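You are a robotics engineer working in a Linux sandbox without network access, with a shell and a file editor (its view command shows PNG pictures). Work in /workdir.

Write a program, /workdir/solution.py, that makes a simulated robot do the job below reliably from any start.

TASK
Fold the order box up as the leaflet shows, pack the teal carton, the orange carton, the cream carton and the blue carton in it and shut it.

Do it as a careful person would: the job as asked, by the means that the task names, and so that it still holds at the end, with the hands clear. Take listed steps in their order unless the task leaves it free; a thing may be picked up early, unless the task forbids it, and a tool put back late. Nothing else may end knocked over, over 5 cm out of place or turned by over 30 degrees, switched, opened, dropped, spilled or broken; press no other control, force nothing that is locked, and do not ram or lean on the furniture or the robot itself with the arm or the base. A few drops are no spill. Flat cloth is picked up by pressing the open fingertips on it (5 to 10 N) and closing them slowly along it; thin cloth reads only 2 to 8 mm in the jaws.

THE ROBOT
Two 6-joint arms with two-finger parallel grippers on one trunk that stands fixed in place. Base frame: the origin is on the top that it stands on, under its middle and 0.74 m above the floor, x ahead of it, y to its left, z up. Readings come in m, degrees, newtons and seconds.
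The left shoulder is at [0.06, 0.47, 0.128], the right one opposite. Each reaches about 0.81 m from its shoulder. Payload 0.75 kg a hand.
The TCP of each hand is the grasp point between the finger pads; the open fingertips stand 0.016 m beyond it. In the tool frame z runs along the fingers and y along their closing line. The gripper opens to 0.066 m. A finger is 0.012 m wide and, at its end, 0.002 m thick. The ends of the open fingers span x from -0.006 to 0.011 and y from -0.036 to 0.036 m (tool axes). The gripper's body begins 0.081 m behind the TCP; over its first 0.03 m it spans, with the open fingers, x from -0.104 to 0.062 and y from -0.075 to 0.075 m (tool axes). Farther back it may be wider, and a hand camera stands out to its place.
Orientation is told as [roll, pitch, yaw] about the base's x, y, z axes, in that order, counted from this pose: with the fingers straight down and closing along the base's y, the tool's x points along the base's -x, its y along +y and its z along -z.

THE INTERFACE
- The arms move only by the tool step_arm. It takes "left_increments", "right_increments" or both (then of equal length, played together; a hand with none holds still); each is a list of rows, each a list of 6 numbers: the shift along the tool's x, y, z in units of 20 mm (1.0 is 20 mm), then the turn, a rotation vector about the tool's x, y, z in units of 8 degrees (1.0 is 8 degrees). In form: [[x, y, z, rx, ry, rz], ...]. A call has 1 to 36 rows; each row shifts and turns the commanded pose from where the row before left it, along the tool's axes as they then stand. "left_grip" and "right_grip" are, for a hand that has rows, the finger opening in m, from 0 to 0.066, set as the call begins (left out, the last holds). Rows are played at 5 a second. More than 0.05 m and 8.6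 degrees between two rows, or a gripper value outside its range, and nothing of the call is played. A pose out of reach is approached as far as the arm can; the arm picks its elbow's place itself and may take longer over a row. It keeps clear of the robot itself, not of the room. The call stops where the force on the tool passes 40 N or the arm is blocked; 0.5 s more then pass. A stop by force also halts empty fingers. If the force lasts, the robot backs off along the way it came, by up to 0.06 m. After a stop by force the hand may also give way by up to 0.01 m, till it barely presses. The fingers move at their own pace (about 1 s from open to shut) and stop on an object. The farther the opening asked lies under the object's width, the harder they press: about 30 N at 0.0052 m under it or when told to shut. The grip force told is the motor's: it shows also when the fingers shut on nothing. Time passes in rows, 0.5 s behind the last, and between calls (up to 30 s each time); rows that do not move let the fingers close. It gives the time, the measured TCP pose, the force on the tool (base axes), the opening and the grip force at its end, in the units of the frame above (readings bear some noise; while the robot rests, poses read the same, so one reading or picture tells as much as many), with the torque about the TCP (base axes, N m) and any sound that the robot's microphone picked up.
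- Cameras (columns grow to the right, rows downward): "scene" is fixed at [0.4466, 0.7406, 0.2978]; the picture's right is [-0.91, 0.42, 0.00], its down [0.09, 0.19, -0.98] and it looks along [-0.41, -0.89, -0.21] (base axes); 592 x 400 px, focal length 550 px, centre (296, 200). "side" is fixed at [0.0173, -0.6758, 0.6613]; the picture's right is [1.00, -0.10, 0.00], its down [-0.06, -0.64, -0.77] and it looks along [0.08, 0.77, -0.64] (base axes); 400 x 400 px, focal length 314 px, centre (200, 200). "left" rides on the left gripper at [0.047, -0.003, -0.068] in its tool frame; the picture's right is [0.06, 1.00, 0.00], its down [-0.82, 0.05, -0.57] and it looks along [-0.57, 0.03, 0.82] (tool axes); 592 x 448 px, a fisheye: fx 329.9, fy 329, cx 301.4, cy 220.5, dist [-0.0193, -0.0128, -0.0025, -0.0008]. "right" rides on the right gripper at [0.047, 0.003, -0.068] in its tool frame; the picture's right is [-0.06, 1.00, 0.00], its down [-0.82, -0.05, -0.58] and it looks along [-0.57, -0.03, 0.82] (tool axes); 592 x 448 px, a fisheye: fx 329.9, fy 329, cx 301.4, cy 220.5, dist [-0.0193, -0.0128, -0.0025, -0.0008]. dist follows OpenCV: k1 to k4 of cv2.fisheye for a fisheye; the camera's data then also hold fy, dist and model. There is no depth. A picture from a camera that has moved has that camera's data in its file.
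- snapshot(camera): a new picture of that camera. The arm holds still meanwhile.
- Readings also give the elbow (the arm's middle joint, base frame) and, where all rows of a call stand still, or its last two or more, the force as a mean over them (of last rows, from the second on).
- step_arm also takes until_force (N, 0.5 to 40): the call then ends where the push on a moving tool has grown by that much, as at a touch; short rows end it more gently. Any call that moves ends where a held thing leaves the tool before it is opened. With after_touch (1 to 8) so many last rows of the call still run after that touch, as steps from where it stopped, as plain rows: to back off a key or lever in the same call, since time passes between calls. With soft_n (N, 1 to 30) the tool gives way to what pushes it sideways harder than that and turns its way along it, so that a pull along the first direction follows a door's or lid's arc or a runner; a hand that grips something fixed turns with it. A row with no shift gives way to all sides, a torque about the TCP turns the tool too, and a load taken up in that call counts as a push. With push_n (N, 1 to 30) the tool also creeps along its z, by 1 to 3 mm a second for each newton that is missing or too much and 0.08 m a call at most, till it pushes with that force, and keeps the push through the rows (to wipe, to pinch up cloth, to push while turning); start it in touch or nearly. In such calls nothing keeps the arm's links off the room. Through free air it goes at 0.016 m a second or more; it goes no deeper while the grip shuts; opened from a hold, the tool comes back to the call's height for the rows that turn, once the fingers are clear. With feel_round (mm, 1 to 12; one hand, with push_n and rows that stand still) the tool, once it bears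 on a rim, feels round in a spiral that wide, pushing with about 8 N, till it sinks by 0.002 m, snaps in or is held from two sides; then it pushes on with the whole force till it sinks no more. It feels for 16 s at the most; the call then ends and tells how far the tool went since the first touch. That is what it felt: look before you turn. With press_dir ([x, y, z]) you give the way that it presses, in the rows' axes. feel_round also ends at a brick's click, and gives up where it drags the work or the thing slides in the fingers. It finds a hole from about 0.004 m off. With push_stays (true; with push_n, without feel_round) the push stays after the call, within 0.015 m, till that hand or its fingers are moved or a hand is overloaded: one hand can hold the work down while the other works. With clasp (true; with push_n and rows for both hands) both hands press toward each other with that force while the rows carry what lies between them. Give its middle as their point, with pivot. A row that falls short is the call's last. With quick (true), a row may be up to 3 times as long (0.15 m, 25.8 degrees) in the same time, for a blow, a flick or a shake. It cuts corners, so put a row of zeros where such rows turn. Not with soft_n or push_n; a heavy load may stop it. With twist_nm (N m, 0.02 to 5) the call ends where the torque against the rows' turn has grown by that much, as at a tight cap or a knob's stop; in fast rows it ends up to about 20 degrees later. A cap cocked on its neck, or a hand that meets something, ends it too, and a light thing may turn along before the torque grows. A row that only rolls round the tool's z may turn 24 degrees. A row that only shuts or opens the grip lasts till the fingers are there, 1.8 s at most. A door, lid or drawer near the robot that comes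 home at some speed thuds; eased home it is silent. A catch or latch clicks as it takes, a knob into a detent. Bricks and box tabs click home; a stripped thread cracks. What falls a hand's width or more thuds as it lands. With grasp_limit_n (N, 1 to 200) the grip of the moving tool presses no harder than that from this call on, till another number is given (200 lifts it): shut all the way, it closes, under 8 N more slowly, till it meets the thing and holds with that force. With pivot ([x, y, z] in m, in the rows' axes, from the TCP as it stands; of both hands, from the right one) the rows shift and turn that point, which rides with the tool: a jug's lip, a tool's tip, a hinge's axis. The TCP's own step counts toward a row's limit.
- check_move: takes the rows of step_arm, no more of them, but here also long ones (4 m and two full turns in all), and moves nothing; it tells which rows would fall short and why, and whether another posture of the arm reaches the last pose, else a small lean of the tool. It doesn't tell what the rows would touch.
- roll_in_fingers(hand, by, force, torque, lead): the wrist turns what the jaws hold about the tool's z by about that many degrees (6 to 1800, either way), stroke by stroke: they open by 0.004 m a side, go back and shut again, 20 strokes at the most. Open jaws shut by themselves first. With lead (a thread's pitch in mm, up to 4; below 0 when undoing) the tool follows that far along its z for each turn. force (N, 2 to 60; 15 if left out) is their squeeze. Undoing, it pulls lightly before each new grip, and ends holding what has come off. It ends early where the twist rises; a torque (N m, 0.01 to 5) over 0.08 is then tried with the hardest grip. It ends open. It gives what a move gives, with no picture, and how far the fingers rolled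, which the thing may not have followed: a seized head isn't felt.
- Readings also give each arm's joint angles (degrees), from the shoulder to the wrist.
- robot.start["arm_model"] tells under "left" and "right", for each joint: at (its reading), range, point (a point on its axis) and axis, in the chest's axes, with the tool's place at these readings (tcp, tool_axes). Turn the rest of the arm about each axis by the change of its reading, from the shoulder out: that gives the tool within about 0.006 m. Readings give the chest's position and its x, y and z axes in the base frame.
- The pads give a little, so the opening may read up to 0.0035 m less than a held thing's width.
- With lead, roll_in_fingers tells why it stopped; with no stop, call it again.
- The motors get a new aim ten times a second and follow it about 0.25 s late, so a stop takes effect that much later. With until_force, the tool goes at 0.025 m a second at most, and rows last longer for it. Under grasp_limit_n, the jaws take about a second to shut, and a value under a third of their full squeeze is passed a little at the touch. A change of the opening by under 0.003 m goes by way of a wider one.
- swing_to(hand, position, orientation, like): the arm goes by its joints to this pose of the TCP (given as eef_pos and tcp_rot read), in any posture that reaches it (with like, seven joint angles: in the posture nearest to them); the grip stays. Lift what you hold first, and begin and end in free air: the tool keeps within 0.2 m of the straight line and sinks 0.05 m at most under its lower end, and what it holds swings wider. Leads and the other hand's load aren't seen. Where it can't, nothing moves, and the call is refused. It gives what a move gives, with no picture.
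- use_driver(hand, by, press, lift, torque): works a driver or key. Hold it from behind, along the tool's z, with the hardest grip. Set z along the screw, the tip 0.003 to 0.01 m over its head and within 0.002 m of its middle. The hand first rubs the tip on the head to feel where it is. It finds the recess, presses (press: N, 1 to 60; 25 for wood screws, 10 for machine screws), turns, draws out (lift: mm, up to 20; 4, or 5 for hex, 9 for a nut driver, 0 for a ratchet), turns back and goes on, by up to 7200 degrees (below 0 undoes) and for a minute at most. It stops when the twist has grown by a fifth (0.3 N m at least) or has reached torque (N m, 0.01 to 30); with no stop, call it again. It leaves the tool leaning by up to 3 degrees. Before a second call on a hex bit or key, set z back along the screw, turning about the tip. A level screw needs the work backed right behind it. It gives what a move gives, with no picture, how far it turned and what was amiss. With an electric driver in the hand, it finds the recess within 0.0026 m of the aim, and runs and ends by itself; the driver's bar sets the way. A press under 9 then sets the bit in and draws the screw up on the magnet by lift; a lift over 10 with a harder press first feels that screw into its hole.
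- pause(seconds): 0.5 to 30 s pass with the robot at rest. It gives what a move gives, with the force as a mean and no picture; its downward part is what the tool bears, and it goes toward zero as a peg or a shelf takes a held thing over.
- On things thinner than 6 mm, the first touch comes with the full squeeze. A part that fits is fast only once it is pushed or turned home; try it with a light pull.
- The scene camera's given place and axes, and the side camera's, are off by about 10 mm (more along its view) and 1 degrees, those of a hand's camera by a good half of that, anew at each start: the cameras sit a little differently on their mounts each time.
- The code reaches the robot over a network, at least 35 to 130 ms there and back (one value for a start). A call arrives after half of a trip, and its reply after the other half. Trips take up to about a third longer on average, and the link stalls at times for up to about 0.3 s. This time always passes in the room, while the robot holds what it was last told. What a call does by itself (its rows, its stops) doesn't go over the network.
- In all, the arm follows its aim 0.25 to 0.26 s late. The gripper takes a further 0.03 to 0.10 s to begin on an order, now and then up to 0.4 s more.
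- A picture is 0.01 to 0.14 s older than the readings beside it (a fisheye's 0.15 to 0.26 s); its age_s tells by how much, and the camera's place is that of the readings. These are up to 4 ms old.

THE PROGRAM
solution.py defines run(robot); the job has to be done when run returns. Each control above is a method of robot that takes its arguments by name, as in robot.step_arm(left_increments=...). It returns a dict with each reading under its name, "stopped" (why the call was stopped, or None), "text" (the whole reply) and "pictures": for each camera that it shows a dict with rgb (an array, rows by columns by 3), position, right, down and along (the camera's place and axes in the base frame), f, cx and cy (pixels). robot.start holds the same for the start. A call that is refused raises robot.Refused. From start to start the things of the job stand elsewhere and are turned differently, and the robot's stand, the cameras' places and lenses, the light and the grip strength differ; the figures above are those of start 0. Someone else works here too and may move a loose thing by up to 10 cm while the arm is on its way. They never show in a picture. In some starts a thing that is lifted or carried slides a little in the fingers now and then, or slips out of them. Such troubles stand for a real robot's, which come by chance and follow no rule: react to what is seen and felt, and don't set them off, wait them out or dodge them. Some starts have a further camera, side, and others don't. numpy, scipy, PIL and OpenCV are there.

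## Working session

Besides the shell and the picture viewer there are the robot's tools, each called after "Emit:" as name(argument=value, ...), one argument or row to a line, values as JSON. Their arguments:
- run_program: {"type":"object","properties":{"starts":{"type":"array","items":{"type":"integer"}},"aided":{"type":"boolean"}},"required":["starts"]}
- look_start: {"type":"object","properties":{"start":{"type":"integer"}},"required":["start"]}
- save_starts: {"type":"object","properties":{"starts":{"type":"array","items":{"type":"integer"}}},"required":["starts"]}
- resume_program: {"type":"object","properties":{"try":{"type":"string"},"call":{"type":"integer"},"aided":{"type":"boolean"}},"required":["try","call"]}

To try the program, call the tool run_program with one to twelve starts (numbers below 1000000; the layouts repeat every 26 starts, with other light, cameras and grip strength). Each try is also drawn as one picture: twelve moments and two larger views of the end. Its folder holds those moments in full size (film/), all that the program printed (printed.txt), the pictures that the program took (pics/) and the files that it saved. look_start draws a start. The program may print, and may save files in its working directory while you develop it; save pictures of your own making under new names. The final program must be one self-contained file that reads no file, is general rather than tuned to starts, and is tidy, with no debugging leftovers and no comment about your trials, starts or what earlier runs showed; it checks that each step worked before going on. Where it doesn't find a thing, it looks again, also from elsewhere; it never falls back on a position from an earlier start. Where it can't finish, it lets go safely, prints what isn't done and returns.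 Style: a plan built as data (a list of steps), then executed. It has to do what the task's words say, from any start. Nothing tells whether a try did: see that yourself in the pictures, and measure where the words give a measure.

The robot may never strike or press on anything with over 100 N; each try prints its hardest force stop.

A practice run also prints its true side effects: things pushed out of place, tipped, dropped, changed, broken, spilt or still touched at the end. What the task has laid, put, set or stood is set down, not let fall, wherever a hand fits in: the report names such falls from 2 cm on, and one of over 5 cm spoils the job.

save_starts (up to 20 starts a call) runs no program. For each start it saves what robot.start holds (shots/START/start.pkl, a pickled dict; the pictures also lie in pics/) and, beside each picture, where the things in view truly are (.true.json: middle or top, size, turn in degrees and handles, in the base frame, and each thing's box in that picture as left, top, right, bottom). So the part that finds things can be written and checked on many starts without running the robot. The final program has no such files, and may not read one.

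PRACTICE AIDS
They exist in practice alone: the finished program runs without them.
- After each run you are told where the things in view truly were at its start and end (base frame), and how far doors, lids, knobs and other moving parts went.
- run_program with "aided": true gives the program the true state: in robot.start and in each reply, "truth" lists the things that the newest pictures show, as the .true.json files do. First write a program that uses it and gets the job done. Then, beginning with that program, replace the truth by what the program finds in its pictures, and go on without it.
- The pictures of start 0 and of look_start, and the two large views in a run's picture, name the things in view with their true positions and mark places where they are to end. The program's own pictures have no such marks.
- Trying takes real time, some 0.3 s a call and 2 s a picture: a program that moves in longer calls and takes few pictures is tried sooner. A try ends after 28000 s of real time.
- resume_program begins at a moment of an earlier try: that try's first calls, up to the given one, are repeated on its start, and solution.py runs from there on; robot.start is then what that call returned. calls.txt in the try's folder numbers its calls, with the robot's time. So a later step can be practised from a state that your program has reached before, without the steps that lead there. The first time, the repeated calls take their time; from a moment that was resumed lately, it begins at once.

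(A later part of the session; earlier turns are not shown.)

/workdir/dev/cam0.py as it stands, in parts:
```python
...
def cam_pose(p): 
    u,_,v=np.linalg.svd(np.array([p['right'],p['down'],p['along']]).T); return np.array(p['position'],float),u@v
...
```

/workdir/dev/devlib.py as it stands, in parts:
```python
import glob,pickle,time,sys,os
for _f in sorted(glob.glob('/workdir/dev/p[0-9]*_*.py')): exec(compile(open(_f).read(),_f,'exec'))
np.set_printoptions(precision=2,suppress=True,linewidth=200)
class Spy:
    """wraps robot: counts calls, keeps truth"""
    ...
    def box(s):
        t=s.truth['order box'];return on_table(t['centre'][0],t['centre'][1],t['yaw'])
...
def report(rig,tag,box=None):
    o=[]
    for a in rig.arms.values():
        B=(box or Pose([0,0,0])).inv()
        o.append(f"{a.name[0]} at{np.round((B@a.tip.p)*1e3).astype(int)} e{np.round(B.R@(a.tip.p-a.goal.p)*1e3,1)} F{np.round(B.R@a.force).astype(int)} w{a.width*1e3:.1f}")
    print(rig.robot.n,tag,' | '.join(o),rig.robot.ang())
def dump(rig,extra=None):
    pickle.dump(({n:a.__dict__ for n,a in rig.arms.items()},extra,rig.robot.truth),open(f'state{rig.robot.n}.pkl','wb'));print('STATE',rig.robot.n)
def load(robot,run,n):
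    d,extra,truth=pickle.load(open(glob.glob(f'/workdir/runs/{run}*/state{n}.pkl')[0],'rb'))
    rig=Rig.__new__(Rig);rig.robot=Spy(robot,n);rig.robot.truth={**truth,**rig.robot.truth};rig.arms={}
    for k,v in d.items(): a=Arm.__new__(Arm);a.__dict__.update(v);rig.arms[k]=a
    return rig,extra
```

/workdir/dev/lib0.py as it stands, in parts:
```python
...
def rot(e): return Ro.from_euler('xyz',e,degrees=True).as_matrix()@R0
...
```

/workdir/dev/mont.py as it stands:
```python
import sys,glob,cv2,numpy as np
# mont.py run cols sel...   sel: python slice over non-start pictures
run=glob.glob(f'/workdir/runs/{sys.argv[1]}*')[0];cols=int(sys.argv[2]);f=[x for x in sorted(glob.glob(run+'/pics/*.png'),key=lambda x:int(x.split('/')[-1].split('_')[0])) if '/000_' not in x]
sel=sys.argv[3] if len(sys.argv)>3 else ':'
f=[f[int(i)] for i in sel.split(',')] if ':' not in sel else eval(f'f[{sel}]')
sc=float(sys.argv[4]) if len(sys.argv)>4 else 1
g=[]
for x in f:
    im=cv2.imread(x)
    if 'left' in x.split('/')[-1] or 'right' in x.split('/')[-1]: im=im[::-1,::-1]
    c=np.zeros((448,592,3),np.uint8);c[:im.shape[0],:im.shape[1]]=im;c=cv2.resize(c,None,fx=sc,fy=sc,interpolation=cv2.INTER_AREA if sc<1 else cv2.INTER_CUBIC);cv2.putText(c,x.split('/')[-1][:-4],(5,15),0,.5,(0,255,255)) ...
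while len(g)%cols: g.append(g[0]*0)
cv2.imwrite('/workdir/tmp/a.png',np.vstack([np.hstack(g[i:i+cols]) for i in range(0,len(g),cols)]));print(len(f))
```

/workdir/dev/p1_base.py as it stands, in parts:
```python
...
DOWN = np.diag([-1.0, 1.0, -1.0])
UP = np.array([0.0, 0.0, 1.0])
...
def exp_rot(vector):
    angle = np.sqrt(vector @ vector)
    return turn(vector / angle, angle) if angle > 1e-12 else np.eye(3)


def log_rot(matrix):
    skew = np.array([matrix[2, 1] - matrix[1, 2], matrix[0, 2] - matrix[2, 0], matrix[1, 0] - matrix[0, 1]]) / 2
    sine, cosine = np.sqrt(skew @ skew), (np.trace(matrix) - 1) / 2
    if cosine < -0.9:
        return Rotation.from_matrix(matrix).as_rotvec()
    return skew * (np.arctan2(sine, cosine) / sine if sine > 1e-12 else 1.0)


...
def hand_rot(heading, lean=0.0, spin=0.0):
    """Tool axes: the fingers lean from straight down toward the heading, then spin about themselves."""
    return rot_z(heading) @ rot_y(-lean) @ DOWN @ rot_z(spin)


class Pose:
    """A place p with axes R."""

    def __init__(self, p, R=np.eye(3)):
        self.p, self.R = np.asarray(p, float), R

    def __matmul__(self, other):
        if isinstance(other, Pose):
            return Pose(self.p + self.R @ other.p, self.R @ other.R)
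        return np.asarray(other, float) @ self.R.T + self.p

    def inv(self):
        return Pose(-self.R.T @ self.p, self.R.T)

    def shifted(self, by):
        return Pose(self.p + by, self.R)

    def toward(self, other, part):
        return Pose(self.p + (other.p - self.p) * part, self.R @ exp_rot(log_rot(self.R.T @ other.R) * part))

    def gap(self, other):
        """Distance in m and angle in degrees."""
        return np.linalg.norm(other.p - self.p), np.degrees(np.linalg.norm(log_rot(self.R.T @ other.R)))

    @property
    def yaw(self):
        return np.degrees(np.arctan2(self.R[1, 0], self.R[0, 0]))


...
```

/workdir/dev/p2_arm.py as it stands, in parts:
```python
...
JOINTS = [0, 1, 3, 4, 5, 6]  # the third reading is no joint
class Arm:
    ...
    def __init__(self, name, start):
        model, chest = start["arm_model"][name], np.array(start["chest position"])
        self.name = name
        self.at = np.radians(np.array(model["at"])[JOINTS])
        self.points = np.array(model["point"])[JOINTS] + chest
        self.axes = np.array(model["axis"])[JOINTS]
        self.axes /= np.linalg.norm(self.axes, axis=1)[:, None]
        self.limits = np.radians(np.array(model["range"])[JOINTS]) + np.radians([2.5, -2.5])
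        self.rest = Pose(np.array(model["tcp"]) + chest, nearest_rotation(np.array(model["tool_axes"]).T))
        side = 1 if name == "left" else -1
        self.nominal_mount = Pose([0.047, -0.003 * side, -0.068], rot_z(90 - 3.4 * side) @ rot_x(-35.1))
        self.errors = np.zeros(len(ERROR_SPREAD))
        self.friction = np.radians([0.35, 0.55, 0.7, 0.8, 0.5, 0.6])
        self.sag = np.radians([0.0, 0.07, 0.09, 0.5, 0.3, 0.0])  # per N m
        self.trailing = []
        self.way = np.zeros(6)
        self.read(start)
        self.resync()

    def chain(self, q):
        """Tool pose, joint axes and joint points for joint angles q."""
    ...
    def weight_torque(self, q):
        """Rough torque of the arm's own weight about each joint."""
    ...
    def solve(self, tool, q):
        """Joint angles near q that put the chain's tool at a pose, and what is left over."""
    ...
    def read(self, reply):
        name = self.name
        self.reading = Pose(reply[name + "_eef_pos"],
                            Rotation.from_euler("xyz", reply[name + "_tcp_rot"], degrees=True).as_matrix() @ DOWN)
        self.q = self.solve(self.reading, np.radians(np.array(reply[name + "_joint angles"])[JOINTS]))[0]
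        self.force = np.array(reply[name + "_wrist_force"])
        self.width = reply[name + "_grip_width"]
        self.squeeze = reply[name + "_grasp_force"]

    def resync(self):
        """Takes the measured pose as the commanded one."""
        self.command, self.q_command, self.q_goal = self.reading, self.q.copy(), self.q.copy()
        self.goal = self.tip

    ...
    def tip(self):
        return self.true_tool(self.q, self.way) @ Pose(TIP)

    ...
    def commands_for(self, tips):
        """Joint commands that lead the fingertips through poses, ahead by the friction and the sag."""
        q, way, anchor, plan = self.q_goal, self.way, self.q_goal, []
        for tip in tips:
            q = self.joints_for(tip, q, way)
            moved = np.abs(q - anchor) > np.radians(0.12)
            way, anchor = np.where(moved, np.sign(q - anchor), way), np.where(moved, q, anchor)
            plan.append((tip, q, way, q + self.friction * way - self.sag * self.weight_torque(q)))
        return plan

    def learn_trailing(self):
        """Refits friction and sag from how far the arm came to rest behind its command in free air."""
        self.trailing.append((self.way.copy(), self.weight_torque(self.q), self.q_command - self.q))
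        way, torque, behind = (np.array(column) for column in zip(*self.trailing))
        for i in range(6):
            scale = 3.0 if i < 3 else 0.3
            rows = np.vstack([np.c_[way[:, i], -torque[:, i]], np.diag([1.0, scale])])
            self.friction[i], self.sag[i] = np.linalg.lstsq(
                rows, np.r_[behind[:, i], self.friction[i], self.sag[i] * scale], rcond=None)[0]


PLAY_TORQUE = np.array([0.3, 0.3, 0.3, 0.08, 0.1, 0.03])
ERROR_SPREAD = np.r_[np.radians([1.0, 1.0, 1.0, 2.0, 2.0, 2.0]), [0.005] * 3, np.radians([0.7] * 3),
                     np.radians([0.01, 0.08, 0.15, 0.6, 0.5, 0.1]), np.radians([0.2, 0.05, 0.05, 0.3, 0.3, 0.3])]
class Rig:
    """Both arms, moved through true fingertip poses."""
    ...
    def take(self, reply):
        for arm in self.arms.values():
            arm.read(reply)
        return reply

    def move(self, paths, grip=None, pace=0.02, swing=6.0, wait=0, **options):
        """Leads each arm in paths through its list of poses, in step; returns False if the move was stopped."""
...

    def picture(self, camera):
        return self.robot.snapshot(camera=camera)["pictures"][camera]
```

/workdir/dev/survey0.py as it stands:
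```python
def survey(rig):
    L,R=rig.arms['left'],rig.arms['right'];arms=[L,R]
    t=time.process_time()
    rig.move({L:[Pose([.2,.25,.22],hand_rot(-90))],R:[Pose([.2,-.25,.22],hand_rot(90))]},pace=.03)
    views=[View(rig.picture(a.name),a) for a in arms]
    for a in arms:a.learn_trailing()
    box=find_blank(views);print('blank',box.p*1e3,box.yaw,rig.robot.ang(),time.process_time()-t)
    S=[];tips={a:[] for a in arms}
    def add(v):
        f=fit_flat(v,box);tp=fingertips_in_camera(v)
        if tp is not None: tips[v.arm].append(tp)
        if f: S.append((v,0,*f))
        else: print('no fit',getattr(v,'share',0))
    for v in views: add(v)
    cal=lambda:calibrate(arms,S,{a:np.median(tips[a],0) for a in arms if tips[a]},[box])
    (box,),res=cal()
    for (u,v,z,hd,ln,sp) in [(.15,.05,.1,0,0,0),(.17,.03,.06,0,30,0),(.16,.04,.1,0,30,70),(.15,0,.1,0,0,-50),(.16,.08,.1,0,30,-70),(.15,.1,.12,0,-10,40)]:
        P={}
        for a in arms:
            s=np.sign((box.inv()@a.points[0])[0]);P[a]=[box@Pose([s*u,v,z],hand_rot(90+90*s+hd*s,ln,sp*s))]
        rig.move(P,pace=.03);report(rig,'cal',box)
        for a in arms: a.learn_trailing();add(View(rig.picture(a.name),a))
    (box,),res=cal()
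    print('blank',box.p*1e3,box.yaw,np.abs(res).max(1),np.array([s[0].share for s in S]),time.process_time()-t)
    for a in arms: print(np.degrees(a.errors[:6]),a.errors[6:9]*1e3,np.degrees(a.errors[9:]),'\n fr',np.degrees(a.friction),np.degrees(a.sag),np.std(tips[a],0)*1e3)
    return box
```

View /workdir/tmp/a.png

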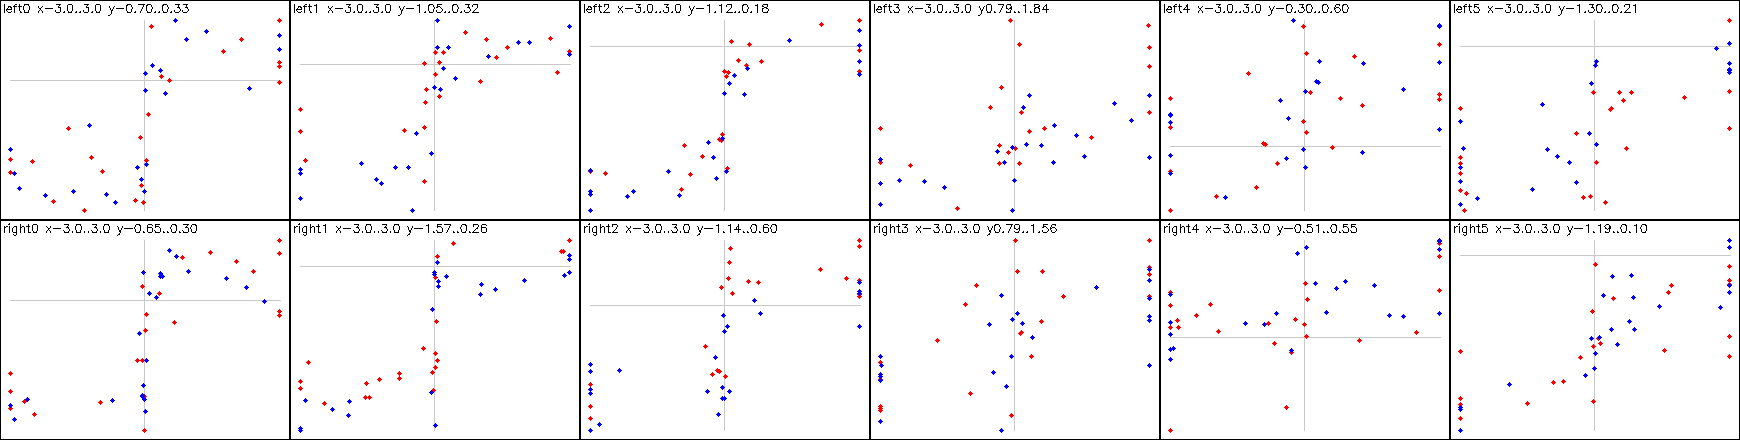

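```bash
cd /workdir; cat > tmp/a.py <<'E'
import sys,pickle; sys.path.insert(0,'dev')
from lib0 import *; from cam0 import *
log,am=pickle.load(open('runs/005_start2/log.pkl','rb'))
for e in log[30:50]:
    if e[0]=='move': r=e[3];print(r['left_eef_pos'],r['left_tcp_rot'],r['left_joint angles'],r['left_wrist_force'],r['chest position'])
for e in log[2:6]:
    if e[0]=='move': r=e[3];print(r['right_eef_pos'],r['right_tcp_rot'],r['right_joint angles'],r['right_wrist_force'])
import json
for f in ('080','095','100'): print(json.load(open(f'runs/005_start2/pics/{f}_right.json')))
E
python3 tmp/a.py
```

```text
[0.1829, 0.2251, 0.2116] [0.8, 1.0, -83.6] [64.2, -15.5, 0.0, 109.6, -1.1, 86.6, -19.5] [2.2, -6.5, 2.4] [-0.0001, 0.0, 0.1281]
[0.1829, 0.2253, 0.2116] [0.8, 1.1, -83.6] [64.2, -15.5, 0.0, 109.6, -1.1, 86.6, -19.5] [1.5, -6.0, 1.5] [-0.0001, 0.0, 0.1281]
[0.1829, 0.2253, 0.2115] [0.8, 1.1, -83.6] [64.1, -15.5, 0.0, 109.7, -1.1, 86.6, -19.5] [1.9, -5.3, 2.1] [-0.0001, 0.0, 0.1281]
[0.1829, 0.2254, 0.2114] [0.8, 1.1, -83.6] [64.1, -15.5, 0.0, 109.7, -1.1, 86.6, -19.5] [3.1, -5.2, 1.9] [-0.0001, 0.0, 0.1281]
[0.1828, 0.2256, 0.2114] [0.8, 1.1, -83.6] [64.1, -15.5, 0.0, 109.7, -1.1, 86.6, -19.5] [2.6, -5.1, 1.4] [-0.0001, 0.0, 0.1281]
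[0.1828, 0.2258, 0.2113] [0.8, 1.1, -83.6] [64.1, -15.6, 0.0, 109.8, -1.1, 86.6, -19.5] [1.6, -4.4, 0.2] [-0.0001, 0.0, 0.1281]
[0.1829, 0.2263, 0.2114] [0.8, 1.1, -83.6] [64.1, -15.6, 0.0, 109.8, -1.1, 86.6, -19.5] [0.7, -3.4, 0.6] [-0.0001, 0.0, 0.1281]
[0.1829, 0.2265, 0.2114] [0.8, 1.2, -83.6] [64.1, -15.6, 0.0, 109.8, -1.2, 86.7, -19.5] [1.6, -2.2, 0.3] [-0.0001, 0.0, 0.1281]
[0.1829, 0.2266, 0.2114] [0.8, 1.2, -83.6] [64.1, -15.6, 0.0, 109.8, -1.2, 86.7, -19.5] [0.0, -3.6, -0.2] [-0.0001, 0.0, 0.1281]
[0.1829, 0.2268, 0.2114] [0.8, 1.2, -83.6] [64.1, -15.7, 0.0, 109.9, -1.2, 86.7, -19.5] [0.8, -3.3, 0.3] [-0.0001, 0.0, 0.1281]
[0.2257, -0.1744, 0.2132] [-0.3, 1.0, 95.5] [61.2, -3.4, 0.0, 96.8, -0.8, 87.2, -34.3] [-2.7, -6.1, -3.1]
[0.2257, -0.1742, 0.2133] [-0.3, 1.0, 95.5] [61.2, -3.3, 0.0, 96.8, -0.8, 87.2, -34.3] [-2.4, -6.3, -2.5]
{'position': [0.1687, -0.078, 0.0528], 'right': [-0.9988, -0.0477, 0.0106], 'down': [-0.008, 0.3746, 0.9272], 'along': [-0.0482, 0.926, -0.3745], 'f': 329.9, 'cx': 301.4, 'cy': 220.5, 'fy': 329.0, 'dist': [-0.0193, -0.0128, -0.0025, -0.0008], 'model': 'fisheye', 'age_s': 0.206}
{'position': [0.1688, -0.0777, 0.0528], 'right': [-0.9988, -0.0477, 0.0101], 'down': [-0.0084, 0.374, 0.9274], 'along': [-0.0481, 0.9263, -0.3739], 'f': 329.9, 'cx': 301.4, 'cy': 220.5, 'fy': 329.0, 'dist': [-0.0193, -0.0128, -0.0025, -0.0008], 'model': 'fisheye', 'age_s': 0.223}
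{'position': [0.1688, -0.0777, 0.0528], 'right': [-0.9988, -0.0479, 0.0098], 'down': [-0.0087, 0.3739, 0.9275], 'along': [-0.0481, 0.9263, -0.3739], 'f': 329.9, 'cx': 301.4, 'cy': 220.5, 'fy': 329.0, 'dist': [-0.0193, -0.0128, -0.0025, -0.0008], 'model': 'fisheye', 'age_s': 0.226}
```

```bash
cd /workdir; cat > tmp/a.py <<'E'
import sys,pickle; sys.path.insert(0,'dev')
from lib0 import *; from cam0 import *; from kin import *
np.set_printoptions(precision=2)
log,am=pickle.load(open('runs/005_start2/log.pkl','rb'))
for e in [e for e in log if e[0]=='pic'][8:20]:
    h=e[2];d=e[4];c,R=cam_pose(e[3]);T=rot(d[h+'_tcp_rot']);t=np.array(d[h+'_eef_pos'])
    K=Kin(am[h]);p2,T2=K.fk(np.radians(np.array(d[h+'_joint angles'])[IDX]))
    print(h,T.T@(c-t)*1e3,Ro.from_matrix(T.T@R).as_euler('xyz',degrees=True),'|',T2.T@(c-p2)*1e3,Ro.from_matrix(T2.T@R).as_euler('xyz',degrees=True))
E
python3 tmp/a.py
```

```text
left [ 46.4   -2.27 -67.62] [-35.22   0.07  86.74] | [ 46.74  -2.1  -67.15] [-35.18   0.13  86.77]
left [ 47.38  -2.67 -67.89] [-35.06  -0.06  86.55] | [ 47.42  -2.45 -68.02] [-35.1   -0.02  86.52]
left [ 46.34  -3.15 -67.58] [-35.12   0.    86.42] | [ 46.68  -3.08 -67.36] [-35.07  -0.01  86.4 ]
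left [ 46.64  -1.81 -68.01] [-35.     0.12  86.64] | [ 46.85  -1.94 -67.55] [-34.92   0.07  86.62]
left [ 46.53  -2.79 -67.85] [-35.14   0.05  86.53] | [ 46.63  -2.39 -67.48] [-35.04   0.06  86.54]
left [ 47.13  -2.34 -68.11] [-34.98   0.01  86.59] | [ 47.28  -2.33 -68.15] [-34.96  -0.03  86.56]
right [ 48.36   1.35 -67.68] [-35.1    0.03  93.37] | [ 48.6    1.27 -67.83] [-35.06  -0.04  93.44]
right [ 48.07   1.54 -67.93] [-35.04  -0.08  93.42] | [ 47.97   1.64 -68.01] [-35.15  -0.07  93.39]
right [ 48.71   1.75 -67.38] [-35.07  -0.07  93.43] | [ 48.68   1.96 -67.38] [-35.13  -0.09  93.45]
right [ 49.04   1.77 -66.76] [-35.29  -0.03  93.4 ] | [ 49.     1.74 -67.07] [-35.23  -0.02  93.47]
right [ 48.96   2.19 -68.01] [-35.35  -0.04  93.57] | [ 48.74   2.15 -67.78] [-35.34   0.04  93.54]
right [ 48.84   1.87 -68.83] [-35.2   -0.04  93.48] | [ 48.74   1.92 -69.02] [-35.14  -0.02  93.41]
```

```bash
cd /workdir; python3 - <<'E'
import re
p='dev/p1_base.py';s=open(p).read()
s=s.replace('''    """A place p with axes R."""

    def __init__(self, p, R=np.eye(3)):
        self.p, self.R = np.asarray(p, float), R
''','''    """A place p with axes R; as the aim of a hand, also the force that the hand is to exert there."""

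    def __init__(self, p, R=np.eye(3), push=(0, 0, 0)):
        self.p, self.R, self.push = np.asarray(p, float), R, np.asarray(push, float)
''')
s=s.replace("return Pose(self.p + self.R @ other.p, self.R @ other.R)","return Pose(self.p + self.R @ other.p, self.R @ other.R, self.R @ other.push)")
s=s.replace("return Pose(self.p + by, self.R)\n","return Pose(self.p + by, self.R, self.push)\n\n    def pressing(self, newtons):\n        return Pose(self.p, self.R, -newtons * UP)\n")
s=s.replace("        return Pose(self.p + (other.p - self.p) * part, self.R @ exp_rot(log_rot(self.R.T @ other.R) * part))","        return Pose(self.p + (other.p - self.p) * part, self.R @ exp_rot(log_rot(self.R.T @ other.R) * part),\n                    self.push + (other.push - self.push) * part)")
open(p,'w').write(s)
p='dev/p2_arm.py';s=open(p).read()
s=s.replace('''        self.friction = np.radians([0.35, 0.55, 0.7, 0.8, 0.5, 0.6])
        self.sag = np.radians([0.0, 0.07, 0.09, 0.5, 0.3, 0.0])  # per N m
        self.trailing = []
''','''        self.trailing = []
        self.friction, self.bias = FRICTION.copy(), np.zeros(6)
''')
s=s.replace('''        self.q = self.solve(self.reading, np.radians(np.array(reply[name + "_joint angles"])[JOINTS]))[0]
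''','''        self.angles = reply[name + "_joint angles"]
        q = np.radians(np.array(self.angles)[JOINTS])
        self.q = (q + self.solve(self.reading, q)[0]) / 2
''')
s=s.replace('''            plan.append((tip, q, way, q + self.friction * way - self.sag * self.weight_torque(q)))
''','''            _, axes, points = self.chain(q)
            effort = (np.cross(axes, tip.p - points) @ tip.push) / STIFFNESS
            plan.append((tip, q, way, q + self.friction * way - SAG * self.weight_torque(q) + self.bias + effort))
''')
a=s.index('    def learn_trailing');b=s.index('PLAY_TORQUE =')
s=s[:a]+'''    def learn_trailing(self):
        """Refits friction and bias from how far the arm came to rest behind its command in free air."""
        self.trailing.append((self.way.copy(), self.q_command - self.q + SAG * self.weight_torque(self.q)))
        way, behind = (np.array(column) for column in zip(*self.trailing))
        for i in range(6):
            rows = np.vstack([np.c_[way[:, i], np.ones(len(way))], np.diag([2.0, 1.0])])
            self.friction[i], self.bias[i] = np.linalg.lstsq(rows, np.r_[behind[:, i], 2 * FRICTION[i], 0], rcond=None)[0]


FRICTION = np.radians([0.33, 0.48, 0.5, 0.15, 0.15, 0.3])
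SAG = np.radians([0.0, 0.08, 0.11, 0.3, 0.0, 0.0])  # per N m
STIFFNESS = np.array([250.0, 250.0, 240.0, 80.0, 80.0, 40.0])  # N m per radian
'''+s[b:]
s=s.replace('''    def picture(self''','''    def sync(self, arm):
        """Makes the commanded pose a known one. The arm has to be in free air."""
        aim = arm.chain(arm.q - SAG * arm.weight_torque(arm.q))[0]
        angles = Rotation.from_matrix(aim.R @ DOWN).as_euler("xyz", degrees=True)
        self.take(self.robot.swing_to(hand=arm.name, position=aim.p.tolist(), orientation=angles.tolist(), like=list(arm.angles)))
        arm.resync()
        arm.command = aim

    def picture(self''')
open(p,'w').write(s)
p='dev/survey0.py';s=open(p).read()
s=s.replace("    t=time.process_time()\n","    t=time.process_time()\n    for a in arms: rig.sync(a)\n").replace("np.degrees(a.sag)","np.degrees(a.bias)")
open(p,'w').write(s)
E
cat > solution.py <<'E'
import sys; sys.path.insert(0,'/workdir/dev')
import devlib; from devlib import *
exec(open('/workdir/dev/survey0.py').read())
def run(robot):
    rig=Rig(Spy(robot));box=survey(rig);dump(rig,box)
    L,R=rig.arms['left'],rig.arms['right']
    def P(u,v,z,hd,ln=0,sp=0,f=0,off=(0,0,0)): return box@Pose([u,v,z],hand_rot(hd,ln,sp),(0,0,-f))@Pose(-np.array(off,float)) if not f else (box@Pose([u,v,z],hand_rot(hd,ln,sp))@Pose(-np.array(off,float))).pressing(f)
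    def go(tag,paths,**k): rig.move(paths,**k);report(rig,tag,box)
    W=.03;off=(0,W/2,0)   # spin 90: tool +y is the rear (lower) finger?
    print(hand_rot(0,35,90))
    sp=90 if hand_rot(0,35,90)[2,1]<0 else -90
    go('above',{R:[P(.03,0,.03,180,25)],L:[P(-.152,0,.03,0,35,sp,off=off)]},grip={R:0,L:W})
    for z in(.012,.008,.005,.003,.001):
        go(f'z{z}',{R:[P(.03,0,z+.005,180,25)],L:[P(-.152,0,z,0,35,sp,off=off)]},pace=.004)
    go('press',{R:[P(.03,0,.005,180,25,f=10)],L:[P(-.152,0,0.0,0,35,sp,off=off)]},pace=.004)
    rig.picture('left')
    for u,z in((-.148,0),(-.145,0),(-.142,0),(-.139,0.001),(-.136,.004),(-.13,.01),(-.12,.02),(-.11,.025),(-.1,.028)):
        go(f'u{u}',{L:[P(u,0,z,0,35,sp,off=off)]},pace=.003)
    rig.picture('left');rig.picture('side');report(rig,'',box)
    go('back',{L:[P(-.16,0,.04,0,35,sp,off=off)]},pace=.01)
    rig.take(rig.robot.pause(seconds=10));report(rig,'',box);rig.picture('left');dump(rig,box)
E
```

```text
(no output)
```

Emit:
run_program(
  starts=[2],
  aided=true,
)

```text
start 2: the program ran to its end; ended at 59 s after 45 calls; force stops 1, the hardest at 40 N; side effects: order is still touched; picture: runs/008_start2/film.png
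truly, at the start (base frame, m): order box middle [0.154, 0.023, 0.002], turned -84.0 degrees; teal carton middle [0.082, -0.196, 0.014], turned -92.0 degrees; order box inside top [0.156, 0.023, 0.003], turned -84.0 degrees; orange carton middle [0.075, -0.276, 0.013], turned -98.0 degrees; cream carton middle [0.175, -0.204, 0.013], turned -98.0 degrees; blue carton middle [0.168, -0.284, 0.014], turned -92.0 degrees; order box left lid wing middle [0.33, 0.153, 0.002], turned to 0.0 degrees (shut 90.0, open 0.0); picking tray middle [0.126, -0.24, 0.006], turned -95.0 degrees; order box left back ear middle [0.236, 0.153, 0.002], turned to 0.0 degrees (shut 90.0, open 0.0); order box right lid wing middle [0.355, -0.066, 0.002], turned to 0.0 degrees (shut 90.0, open 0.0); order box right back ear middle [0.262, -0.087, 0.002], turned to 0.0 degrees (shut 90.0, open 0.0)
truly, at the end (base frame, m): order box middle [0.156, 0.017, 0.002], turned -84.0 degrees; teal carton middle [0.082, -0.196, 0.014], turned -92.0 degrees; order box inside top [0.157, 0.017, 0.003], turned -84.0 degrees; orange carton middle [0.075, -0.276, 0.013], turned -98.0 degrees; cream carton middle [0.175, -0.204, 0.013], turned -98.0 degrees; blue carton middle [0.168, -0.284, 0.014], turned -92.0 degrees; order box left side middle [0.142, 0.136, 0.002], turned to 0.0 degrees (shut 90.0, open 0.0); order box right side middle [0.169, -0.103, 0.002], turned to 0.0 degrees (shut 90.0, open 0.0); order box front wall middle [0.061, 0.006, 0.002], turned to 0.0 degrees (shut 90.0, open 0.0); order box back wall middle [0.251, 0.027, 0.002], turned to 0.0 degrees (shut 90.0, open 0.0); order box left back ear middle [0.237, 0.147, 0.002], turned to 0.1 degrees (shut 90.0, open 0.0); order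 box wall top middle [0.033, 0.003, 0.002], turned to -0.0 degrees (shut 90.0, open 0.0); order box left front ear middle [0.046, 0.125, 0.002], turned to 0.0 degrees (shut 90.0, open 0.0); order box right front ear middle [0.072, -0.114, 0.002], turned to 0.0 degrees (shut 90.0, open 0.0); order box right back ear middle [0.264, -0.093, 0.002], turned to 0.1 degrees (shut 90.0, open 0.0); order box inner wall middle [0.007, 0.0, 0.002], turned to -0.0 degrees (shut 90.0, open 0.0)
truly, parts that move: order box left lid wing turns from 90 (shut) to 0 (open) degrees: 0 at the start, 0 to 0 on the way, 0 at the end; order box left back ear turns from 90 (shut) to 0 (open) degrees: 0 at the start, 0 to 0.1 on the way, 0.1 at the end; order box right lid wing turns from 90 (shut) to 0 (open) degrees: 0 at the start, 0 to 0 on the way, 0 at the end; order box right back ear turns from 90 (shut) to 0 (open) degrees: 0 at the start, 0 to 0.1 on the way, 0.1 at the end; order box left side turns from 90 (shut) to 0 (open) degrees: 0 at the start, 0 to 3.1 on the way, 0 at the end; order box right side turns from 90 (shut) to 0 (open) degrees: 0 at the start, 0 to 0 on the way, 0 at the end; order box right front ear turns from 90 (shut) to 0 (open) degrees: -0 at the start, -0 to -0 on the way, 0 at the end; order box left front ear turns from 90 (shut) to 0 (open) degrees: -0 at the start, -0 to -0 on the way, 0 at the end
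-141    0   10] e[-1.7  0.1 -1.2] F[-3  0  5] w30.1 | r at[30 -3  7] e[ 0.2 -2.7 -0.6] F[-2  1  5] w0.0 box [0.154, 0.023, 0.002] -84.0 t0 
29 z0.001 l at[-142    0   10] e[-1.9  0.   0.7] F[-10   0  11] w30.1 | r at[30 -2  6] e[ 0.2 -2.5 -0.4] F[ 2 -1  5] w0.0 box [0.154, 0.023, 0.002] -84.0 t0 
30 press l at[-142    0   10] e[-1.8  0.1  1.8] F[-8  0 10] w29.9 | r at[30 -2  5] e[ 0.1 -2.4 -0. ] F[-1  0 14] w0.0 box [0.155, 0.023, 0.002] -84.0 t0 
32 u-0.148 l at[-138    1   11] e[-2.6  0.8  2.1] F[-23  -2  11] w30.7 | r at[30 -2  5] e[-0.  -2.3 -0. ] F[ 0  0 16] w0.0 box [0.155, 0.023, 0.002] -84.0 t0 
33 u-0.145 l at[-136    1   11] e[-2.8  0.9  2.1] F[-24  -1  10] w30.7 | r at[30 -2  5] e[-0.  -2.3 -0. ] F[ 1  1 15] w0.0 box [0.155, 0.023, 0.002] -84.0 t0 
34 u-0.142 l at[-132    1   11] e[-2.7  1.3  2.3] F[-24   0  10] w30.7 | r at[30 -2  5] e[-0.  -2.3 -0. ] F[ 0  0 16] w0.0 box [0.155, 0.023, 0.002] -84.0 t0 
35 u-0.139 l at[-129    2   11] e[-2.7  2.3  1.2] F[-24  -1  11] w30.9 | r at[31 -2  5] e[ 0.6 -2.5 -0.2] F[ 3  0 17] w0.0 box [0.155, 0.022, 0.002] -84.0 t0 
36 u-0.136 l at[-129    2   11] e[-5.3  2.2 -1.7] F[-17   0   3] w31.7 | r at[31 -3  5] e[ 0.8 -2.6 -0. ] F[ 3 -1 17] w0.0 box [0.155, 0.022, 0.002] -84.0 t0 
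37 u-0.13 l at[-128    0   11] e[-10.6   0.3  -7.1] F[-18  -1  -1] w32.8 | r at[31 -3  5] e[ 0.9 -2.5 -0. ] F[ 2  0 18] w0.0 box [0.155, 0.022, 0.002] -84.0 t0 
38 u-0.12 l at[-125   -1   15] e[-16.8  -1.  -13.4] F[-29  -1   0] w34.4 | r at[33 -2  5] e[ 3.5 -2.4 -0.2] F[ 6  0 21] w0.0 box [0.155, 0.019, 0.002] -84.0 t0 ls=3
39 u-0.11 l at[-122   -1   13] e[-24.7  -1.4 -20.5] F[-37  -1   2] w35.5 | r at[35 -2  5] e[ 5.  -2.2 -0.3] F[11 -1 23] w0.0 box [0.155, 0.018, 0.002] -84.0 t0 ls=1
  !! 40 ['stopped in row 4 (left hand): the force on the tool passed its limit at 40 N (the readings are from after the stop); the commanded pose is now the measured one']
40 u-0.1 l at[-119   -2   14] e[0. 0. 0.] F[1 0 1] w42.9 | r at[36 -2  5] e[ 6.  -2.1  0.3] F[ 3 -2  4] w0.0 box [0.156, 0.016, 0.002] -84.0 t0 
42  l at[-119   -2   14] e[0. 0. 0.] F[1 0 1] w42.9 | r at[36 -2  5] e[ 6.  -2.1  0.3] F[ 3 -2  4] w0.0 box [0.156, 0.016, 0.002] -84.0 t0 
43 back l at[-149    1   50] e[-1.4  0.7  1.9] F[ 7  2 -3] w36.6 | r at[36 -2  5] e[ 5.9 -2.1  0.4] F[1 0 1] w0.0 box [0.156, 0.016, 0.002] -84.0 t0 
44  l at[-151    1   50] e[-3.2  0.7  1.2] F[ 5  1 -2] w36.6 | r at[36 -2  5] e[ 5.7 -2.2  0.5] F[1 0 1] w0.0 box [0.156, 0.017, 0.002] -84.0 t0 
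STATE 45
```

```bash
cd /workdir; cut -c1-220 runs/008_start2/printed.txt; python3 dev/mont.py 008 2 -4:
```

```text
blank [150.  32.   0.] -87.0 box [0.154, 0.023, 0.002] -84.0 t0  0.456506463
6 cal l at[-151   51   99] e[-0.9  1.1 -0.8] F[1 2 3] w65.9 | r at[150  52  99] e[-0.2  1.8 -1. ] F[ 7 -4 -2] w65.9 box [0.154, 0.023, 0.002] -84.0 t0 
9 cal l at[-171   30   60] e[-1.2 -0.1  0. ] F[7 1 0] w65.9 | r at[171  31  59] e[ 0.6  0.9 -1.4] F[-7  5 -1] w65.9 box [0.154, 0.023, 0.002] -84.0 t0 
12 cal l at[-160   41  101] e[-0.2  0.7  0.7] F[ 1 -1 -6] w65.9 | r at[160  40  99] e[ 0.4  0.  -1.2] F[-1  0 -5] w65.9 box [0.154, 0.023, 0.002] -84.0 t0 
15 cal l at[-149    0  100] e[ 1.1 -0.2 -0.1] F[-7 -1 -2] w65.9 | r at[151   0 100] e[ 0.9  0.1 -0.2] F[ 9 -4 -1] w65.9 box [0.154, 0.023, 0.002] -84.0 t0 
18 cal l at[-160   79   99] e[ 0.1 -0.7 -1.4] F[6 3 2] w65.9 | r at[162  80  99] e[ 1.5 -0.  -0.9] F[-1 -1  4] w65.9 box [0.154, 0.023, 0.002] -84.0 t0 
21 cal l at[-149   99  120] e[ 1.2 -0.9 -0.2] F[-8 -4 -2] w65.9 | r at[150  98 119] e[-0.5 -1.7 -1.4] F[ 8 -6 -2] w65.9 box [0.154, 0.023, 0.002] -84.0 t0 
blank [156.85  20.48   0.  ] -83.74968556727636 [1.34 0.84 0.79 0.6  1.55 1.13 0.36 0.44 1.7  1.49 2.02 0.55 0.55 0.42] [0.94 0.95 0.96 0.94 0.9  0.93 0.99 0.99 0.91 0.93 0.89 0.89 0.95 0.95] 3.094044309
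[-0.54  0.33 -0.23  1.28 -0.55  0.57] [-6.6   1.07  1.03] [-0.2   0.79 -0.07 -0.   -0.03  0.03 -0.05  0.03 -0.    0.04  0.   -0.    0.13 -0.    0.07] 
 fr [0.33 0.39 0.59 0.32 0.26 0.49] [-0.06 -0.28  0.    0.26 -0.08 -0.16] [0.05 0.17 0.15]
[ 0.84 -0.17  0.33 -2.19 -1.58 -1.22] [0.6  1.61 3.02] [ 0.36  0.02 -0.19 -0.   -0.01  0.02 -0.18  0.02 -0.   -0.   -0.    0.    0.   -0.02 -0.02] 
 fr [0.31 0.52 0.5  0.32 0.18 0.38] [-0.01 -0.31 -0.11  0.11 -0.02  0.05] [0.01 0.06 0.04]
STATE 23
[[-0.    0.82  0.57]
 [ 1.    0.    0.  ]
 [-0.    0.57 -0.82]]
24 above l at[-140    0   38] e[-0.3  0.5 -1. ] F[5 2 0] w30.1 | r at[30 -2 28] e[ 0.3 -1.5 -2.2] F[-1  0  3] w0.0 box [0.154, 0.023, 0.002] -84.0 t0 
25 z0.012 l at[-141    0   19] e[-1.5  0.  -2.1] F[0 1 3] w30.1 | r at[30 -2 16] e[ 0.  -2.4 -1.4] F[-2  0  3] w0.0 box [0.154, 0.023, 0.002] -84.0 t0 
26 z0.008 l at[-141    0   15] e[-1.4  0.1 -1.4] F[0 1 2] w30.1 | r at[30 -2 12] e[ 0.1 -2.5 -1.2] F[-1  0  4] w0.0 box [0.154, 0.023, 0.002] -84.0 t0 
27 z0.005 l at[-142    0   12] e[-1.9  0.3 -1.6] F[1 1 3] w30.1 | r at[30 -2  9] e[ 0.1 -2.4 -0.6] F[-1  1  5] w0.0 box [0.154, 0.023, 0.002] -84.0 t0 
28 z0.003 l at[-141    0   10] e[-1.7  0.1 -1.2] F[-3  0  5] w30.1 | r at[30 -3  7] e[ 0.2 -2.7 -0.6] F[-2  1  5] w0.0 box [0.154, 0.023, 0.002] -84.0 t0 
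29 z0.001 l at[-142    0   10] e[-1.9  0.   0.7] F[-10   0  11] w30.1 | r at[30 -2  6] e[ 0.2 -2.5 -0.4] F[ 2 -1  5] w0.0 box [0.154, 0.023, 0.002] -84.0 t0 
30 press l at[-142    0   10] e[-1.8  0.1  1.8] F[-8  0 10] w29.9 | r at[30 -2  5] e[ 0.1 -2.4 -0. ] F[-1  0 14] w0.0 box [0.155, 0.023, 0.002] -84.0 t0 
32 u-0.148 l at[-138    1   11] e[-2.6  0.8  2.1] F[-23  -2  11] w30.7 | r at[30 -2  5] e[-0.  -2.3 -0. ] F[ 0  0 16] w0.0 box [0.155, 0.023, 0.002] -84.0 t0 
33 u-0.145 l at[-136    1   11] e[-2.8  0.9  2.1] F[-24  -1  10] w30.7 | r at[30 -2  5] e[-0.  -2.3 -0. ] F[ 1  1 15] w0.0 box [0.155, 0.023, 0.002] -84.0 t0 
34 u-0.142 l at[-132    1   11] e[-2.7  1.3  2.3] F[-24   0  10] w30.7 | r at[30 -2  5] e[-0.  -2.3 -0. ] F[ 0  0 16] w0.0 box [0.155, 0.023, 0.002] -84.0 t0 
35 u-0.139 l at[-129    2   11] e[-2.7  2.3  1.2] F[-24  -1  11] w30.9 | r at[31 -2  5] e[ 0.6 -2.5 -0.2] F[ 3  0 17] w0.0 box [0.155, 0.022, 0.002] -84.0 t0 
36 u-0.136 l at[-129    2   11] e[-5.3  2.2 -1.7] F[-17   0   3] w31.7 | r at[31 -3  5] e[ 0.8 -2.6 -0. ] F[ 3 -1 17] w0.0 box [0.155, 0.022, 0.002] -84.0 t0 
37 u-0.13 l at[-128    0   11] e[-10.6   0.3  -7.1] F[-18  -1  -1] w32.8 | r at[31 -3  5] e[ 0.9 -2.5 -0. ] F[ 2  0 18] w0.0 box [0.155, 0.022, 0.002] -84.0 t0 
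38 u-0.12 l at[-125   -1   15] e[-16.8  -1.  -13.4] F[-29  -1   0] w34.4 | r at[33 -2  5] e[ 3.5 -2.4 -0.2] F[ 6  0 21] w0.0 box [0.155, 0.019, 0.002] -84.0 t0 ls=3
39 u-0.11 l at[-122   -1   13] e[-24.7  -1.4 -20.5] F[-37  -1   2] w35.5 | r at[35 -2  5] e[ 5.  -2.2 -0.3] F[11 -1 23] w0.0 box [0.155, 0.018, 0.002] -84.0 t0 ls=1
  !! 40 ['stopped in row 4 (left hand): the force on the tool passed its limit at 40 N (the readings are from after the stop); the commanded pose is now the measured one']
40 u-0.1 l at[-119   -2   14] e[0. 0. 0.] F[1 0 1] w42.9 | r at[36 -2  5] e[ 6.  -2.1  0.3] F[ 3 -2  4] w0.0 box [0.156, 0.016, 0.002] -84.0 t0 
42  l at[-119   -2   14] e[0. 0. 0.] F[1 0 1] w42.9 | r at[36 -2  5] e[ 6.  -2.1  0.3] F[ 3 -2  4] w0.0 box [0.156, 0.016, 0.002] -84.0 t0 
43 back l at[-149    1   50] e[-1.4  0.7  1.9] F[ 7  2 -3] w36.6 | r at[36 -2  5] e[ 5.9 -2.1  0.4] F[1 0 1] w0.0 box [0.156, 0.016, 0.002] -84.0 t0 
44  l at[-151    1   50] e[-3.2  0.7  1.2] F[ 5  1 -2] w36.6 | r at[36 -2  5] e[ 5.7 -2.2  0.5] F[1 0 1] w0.0 box [0.156, 0.017, 0.002] -84.0 t0 
STATE 45
4
```

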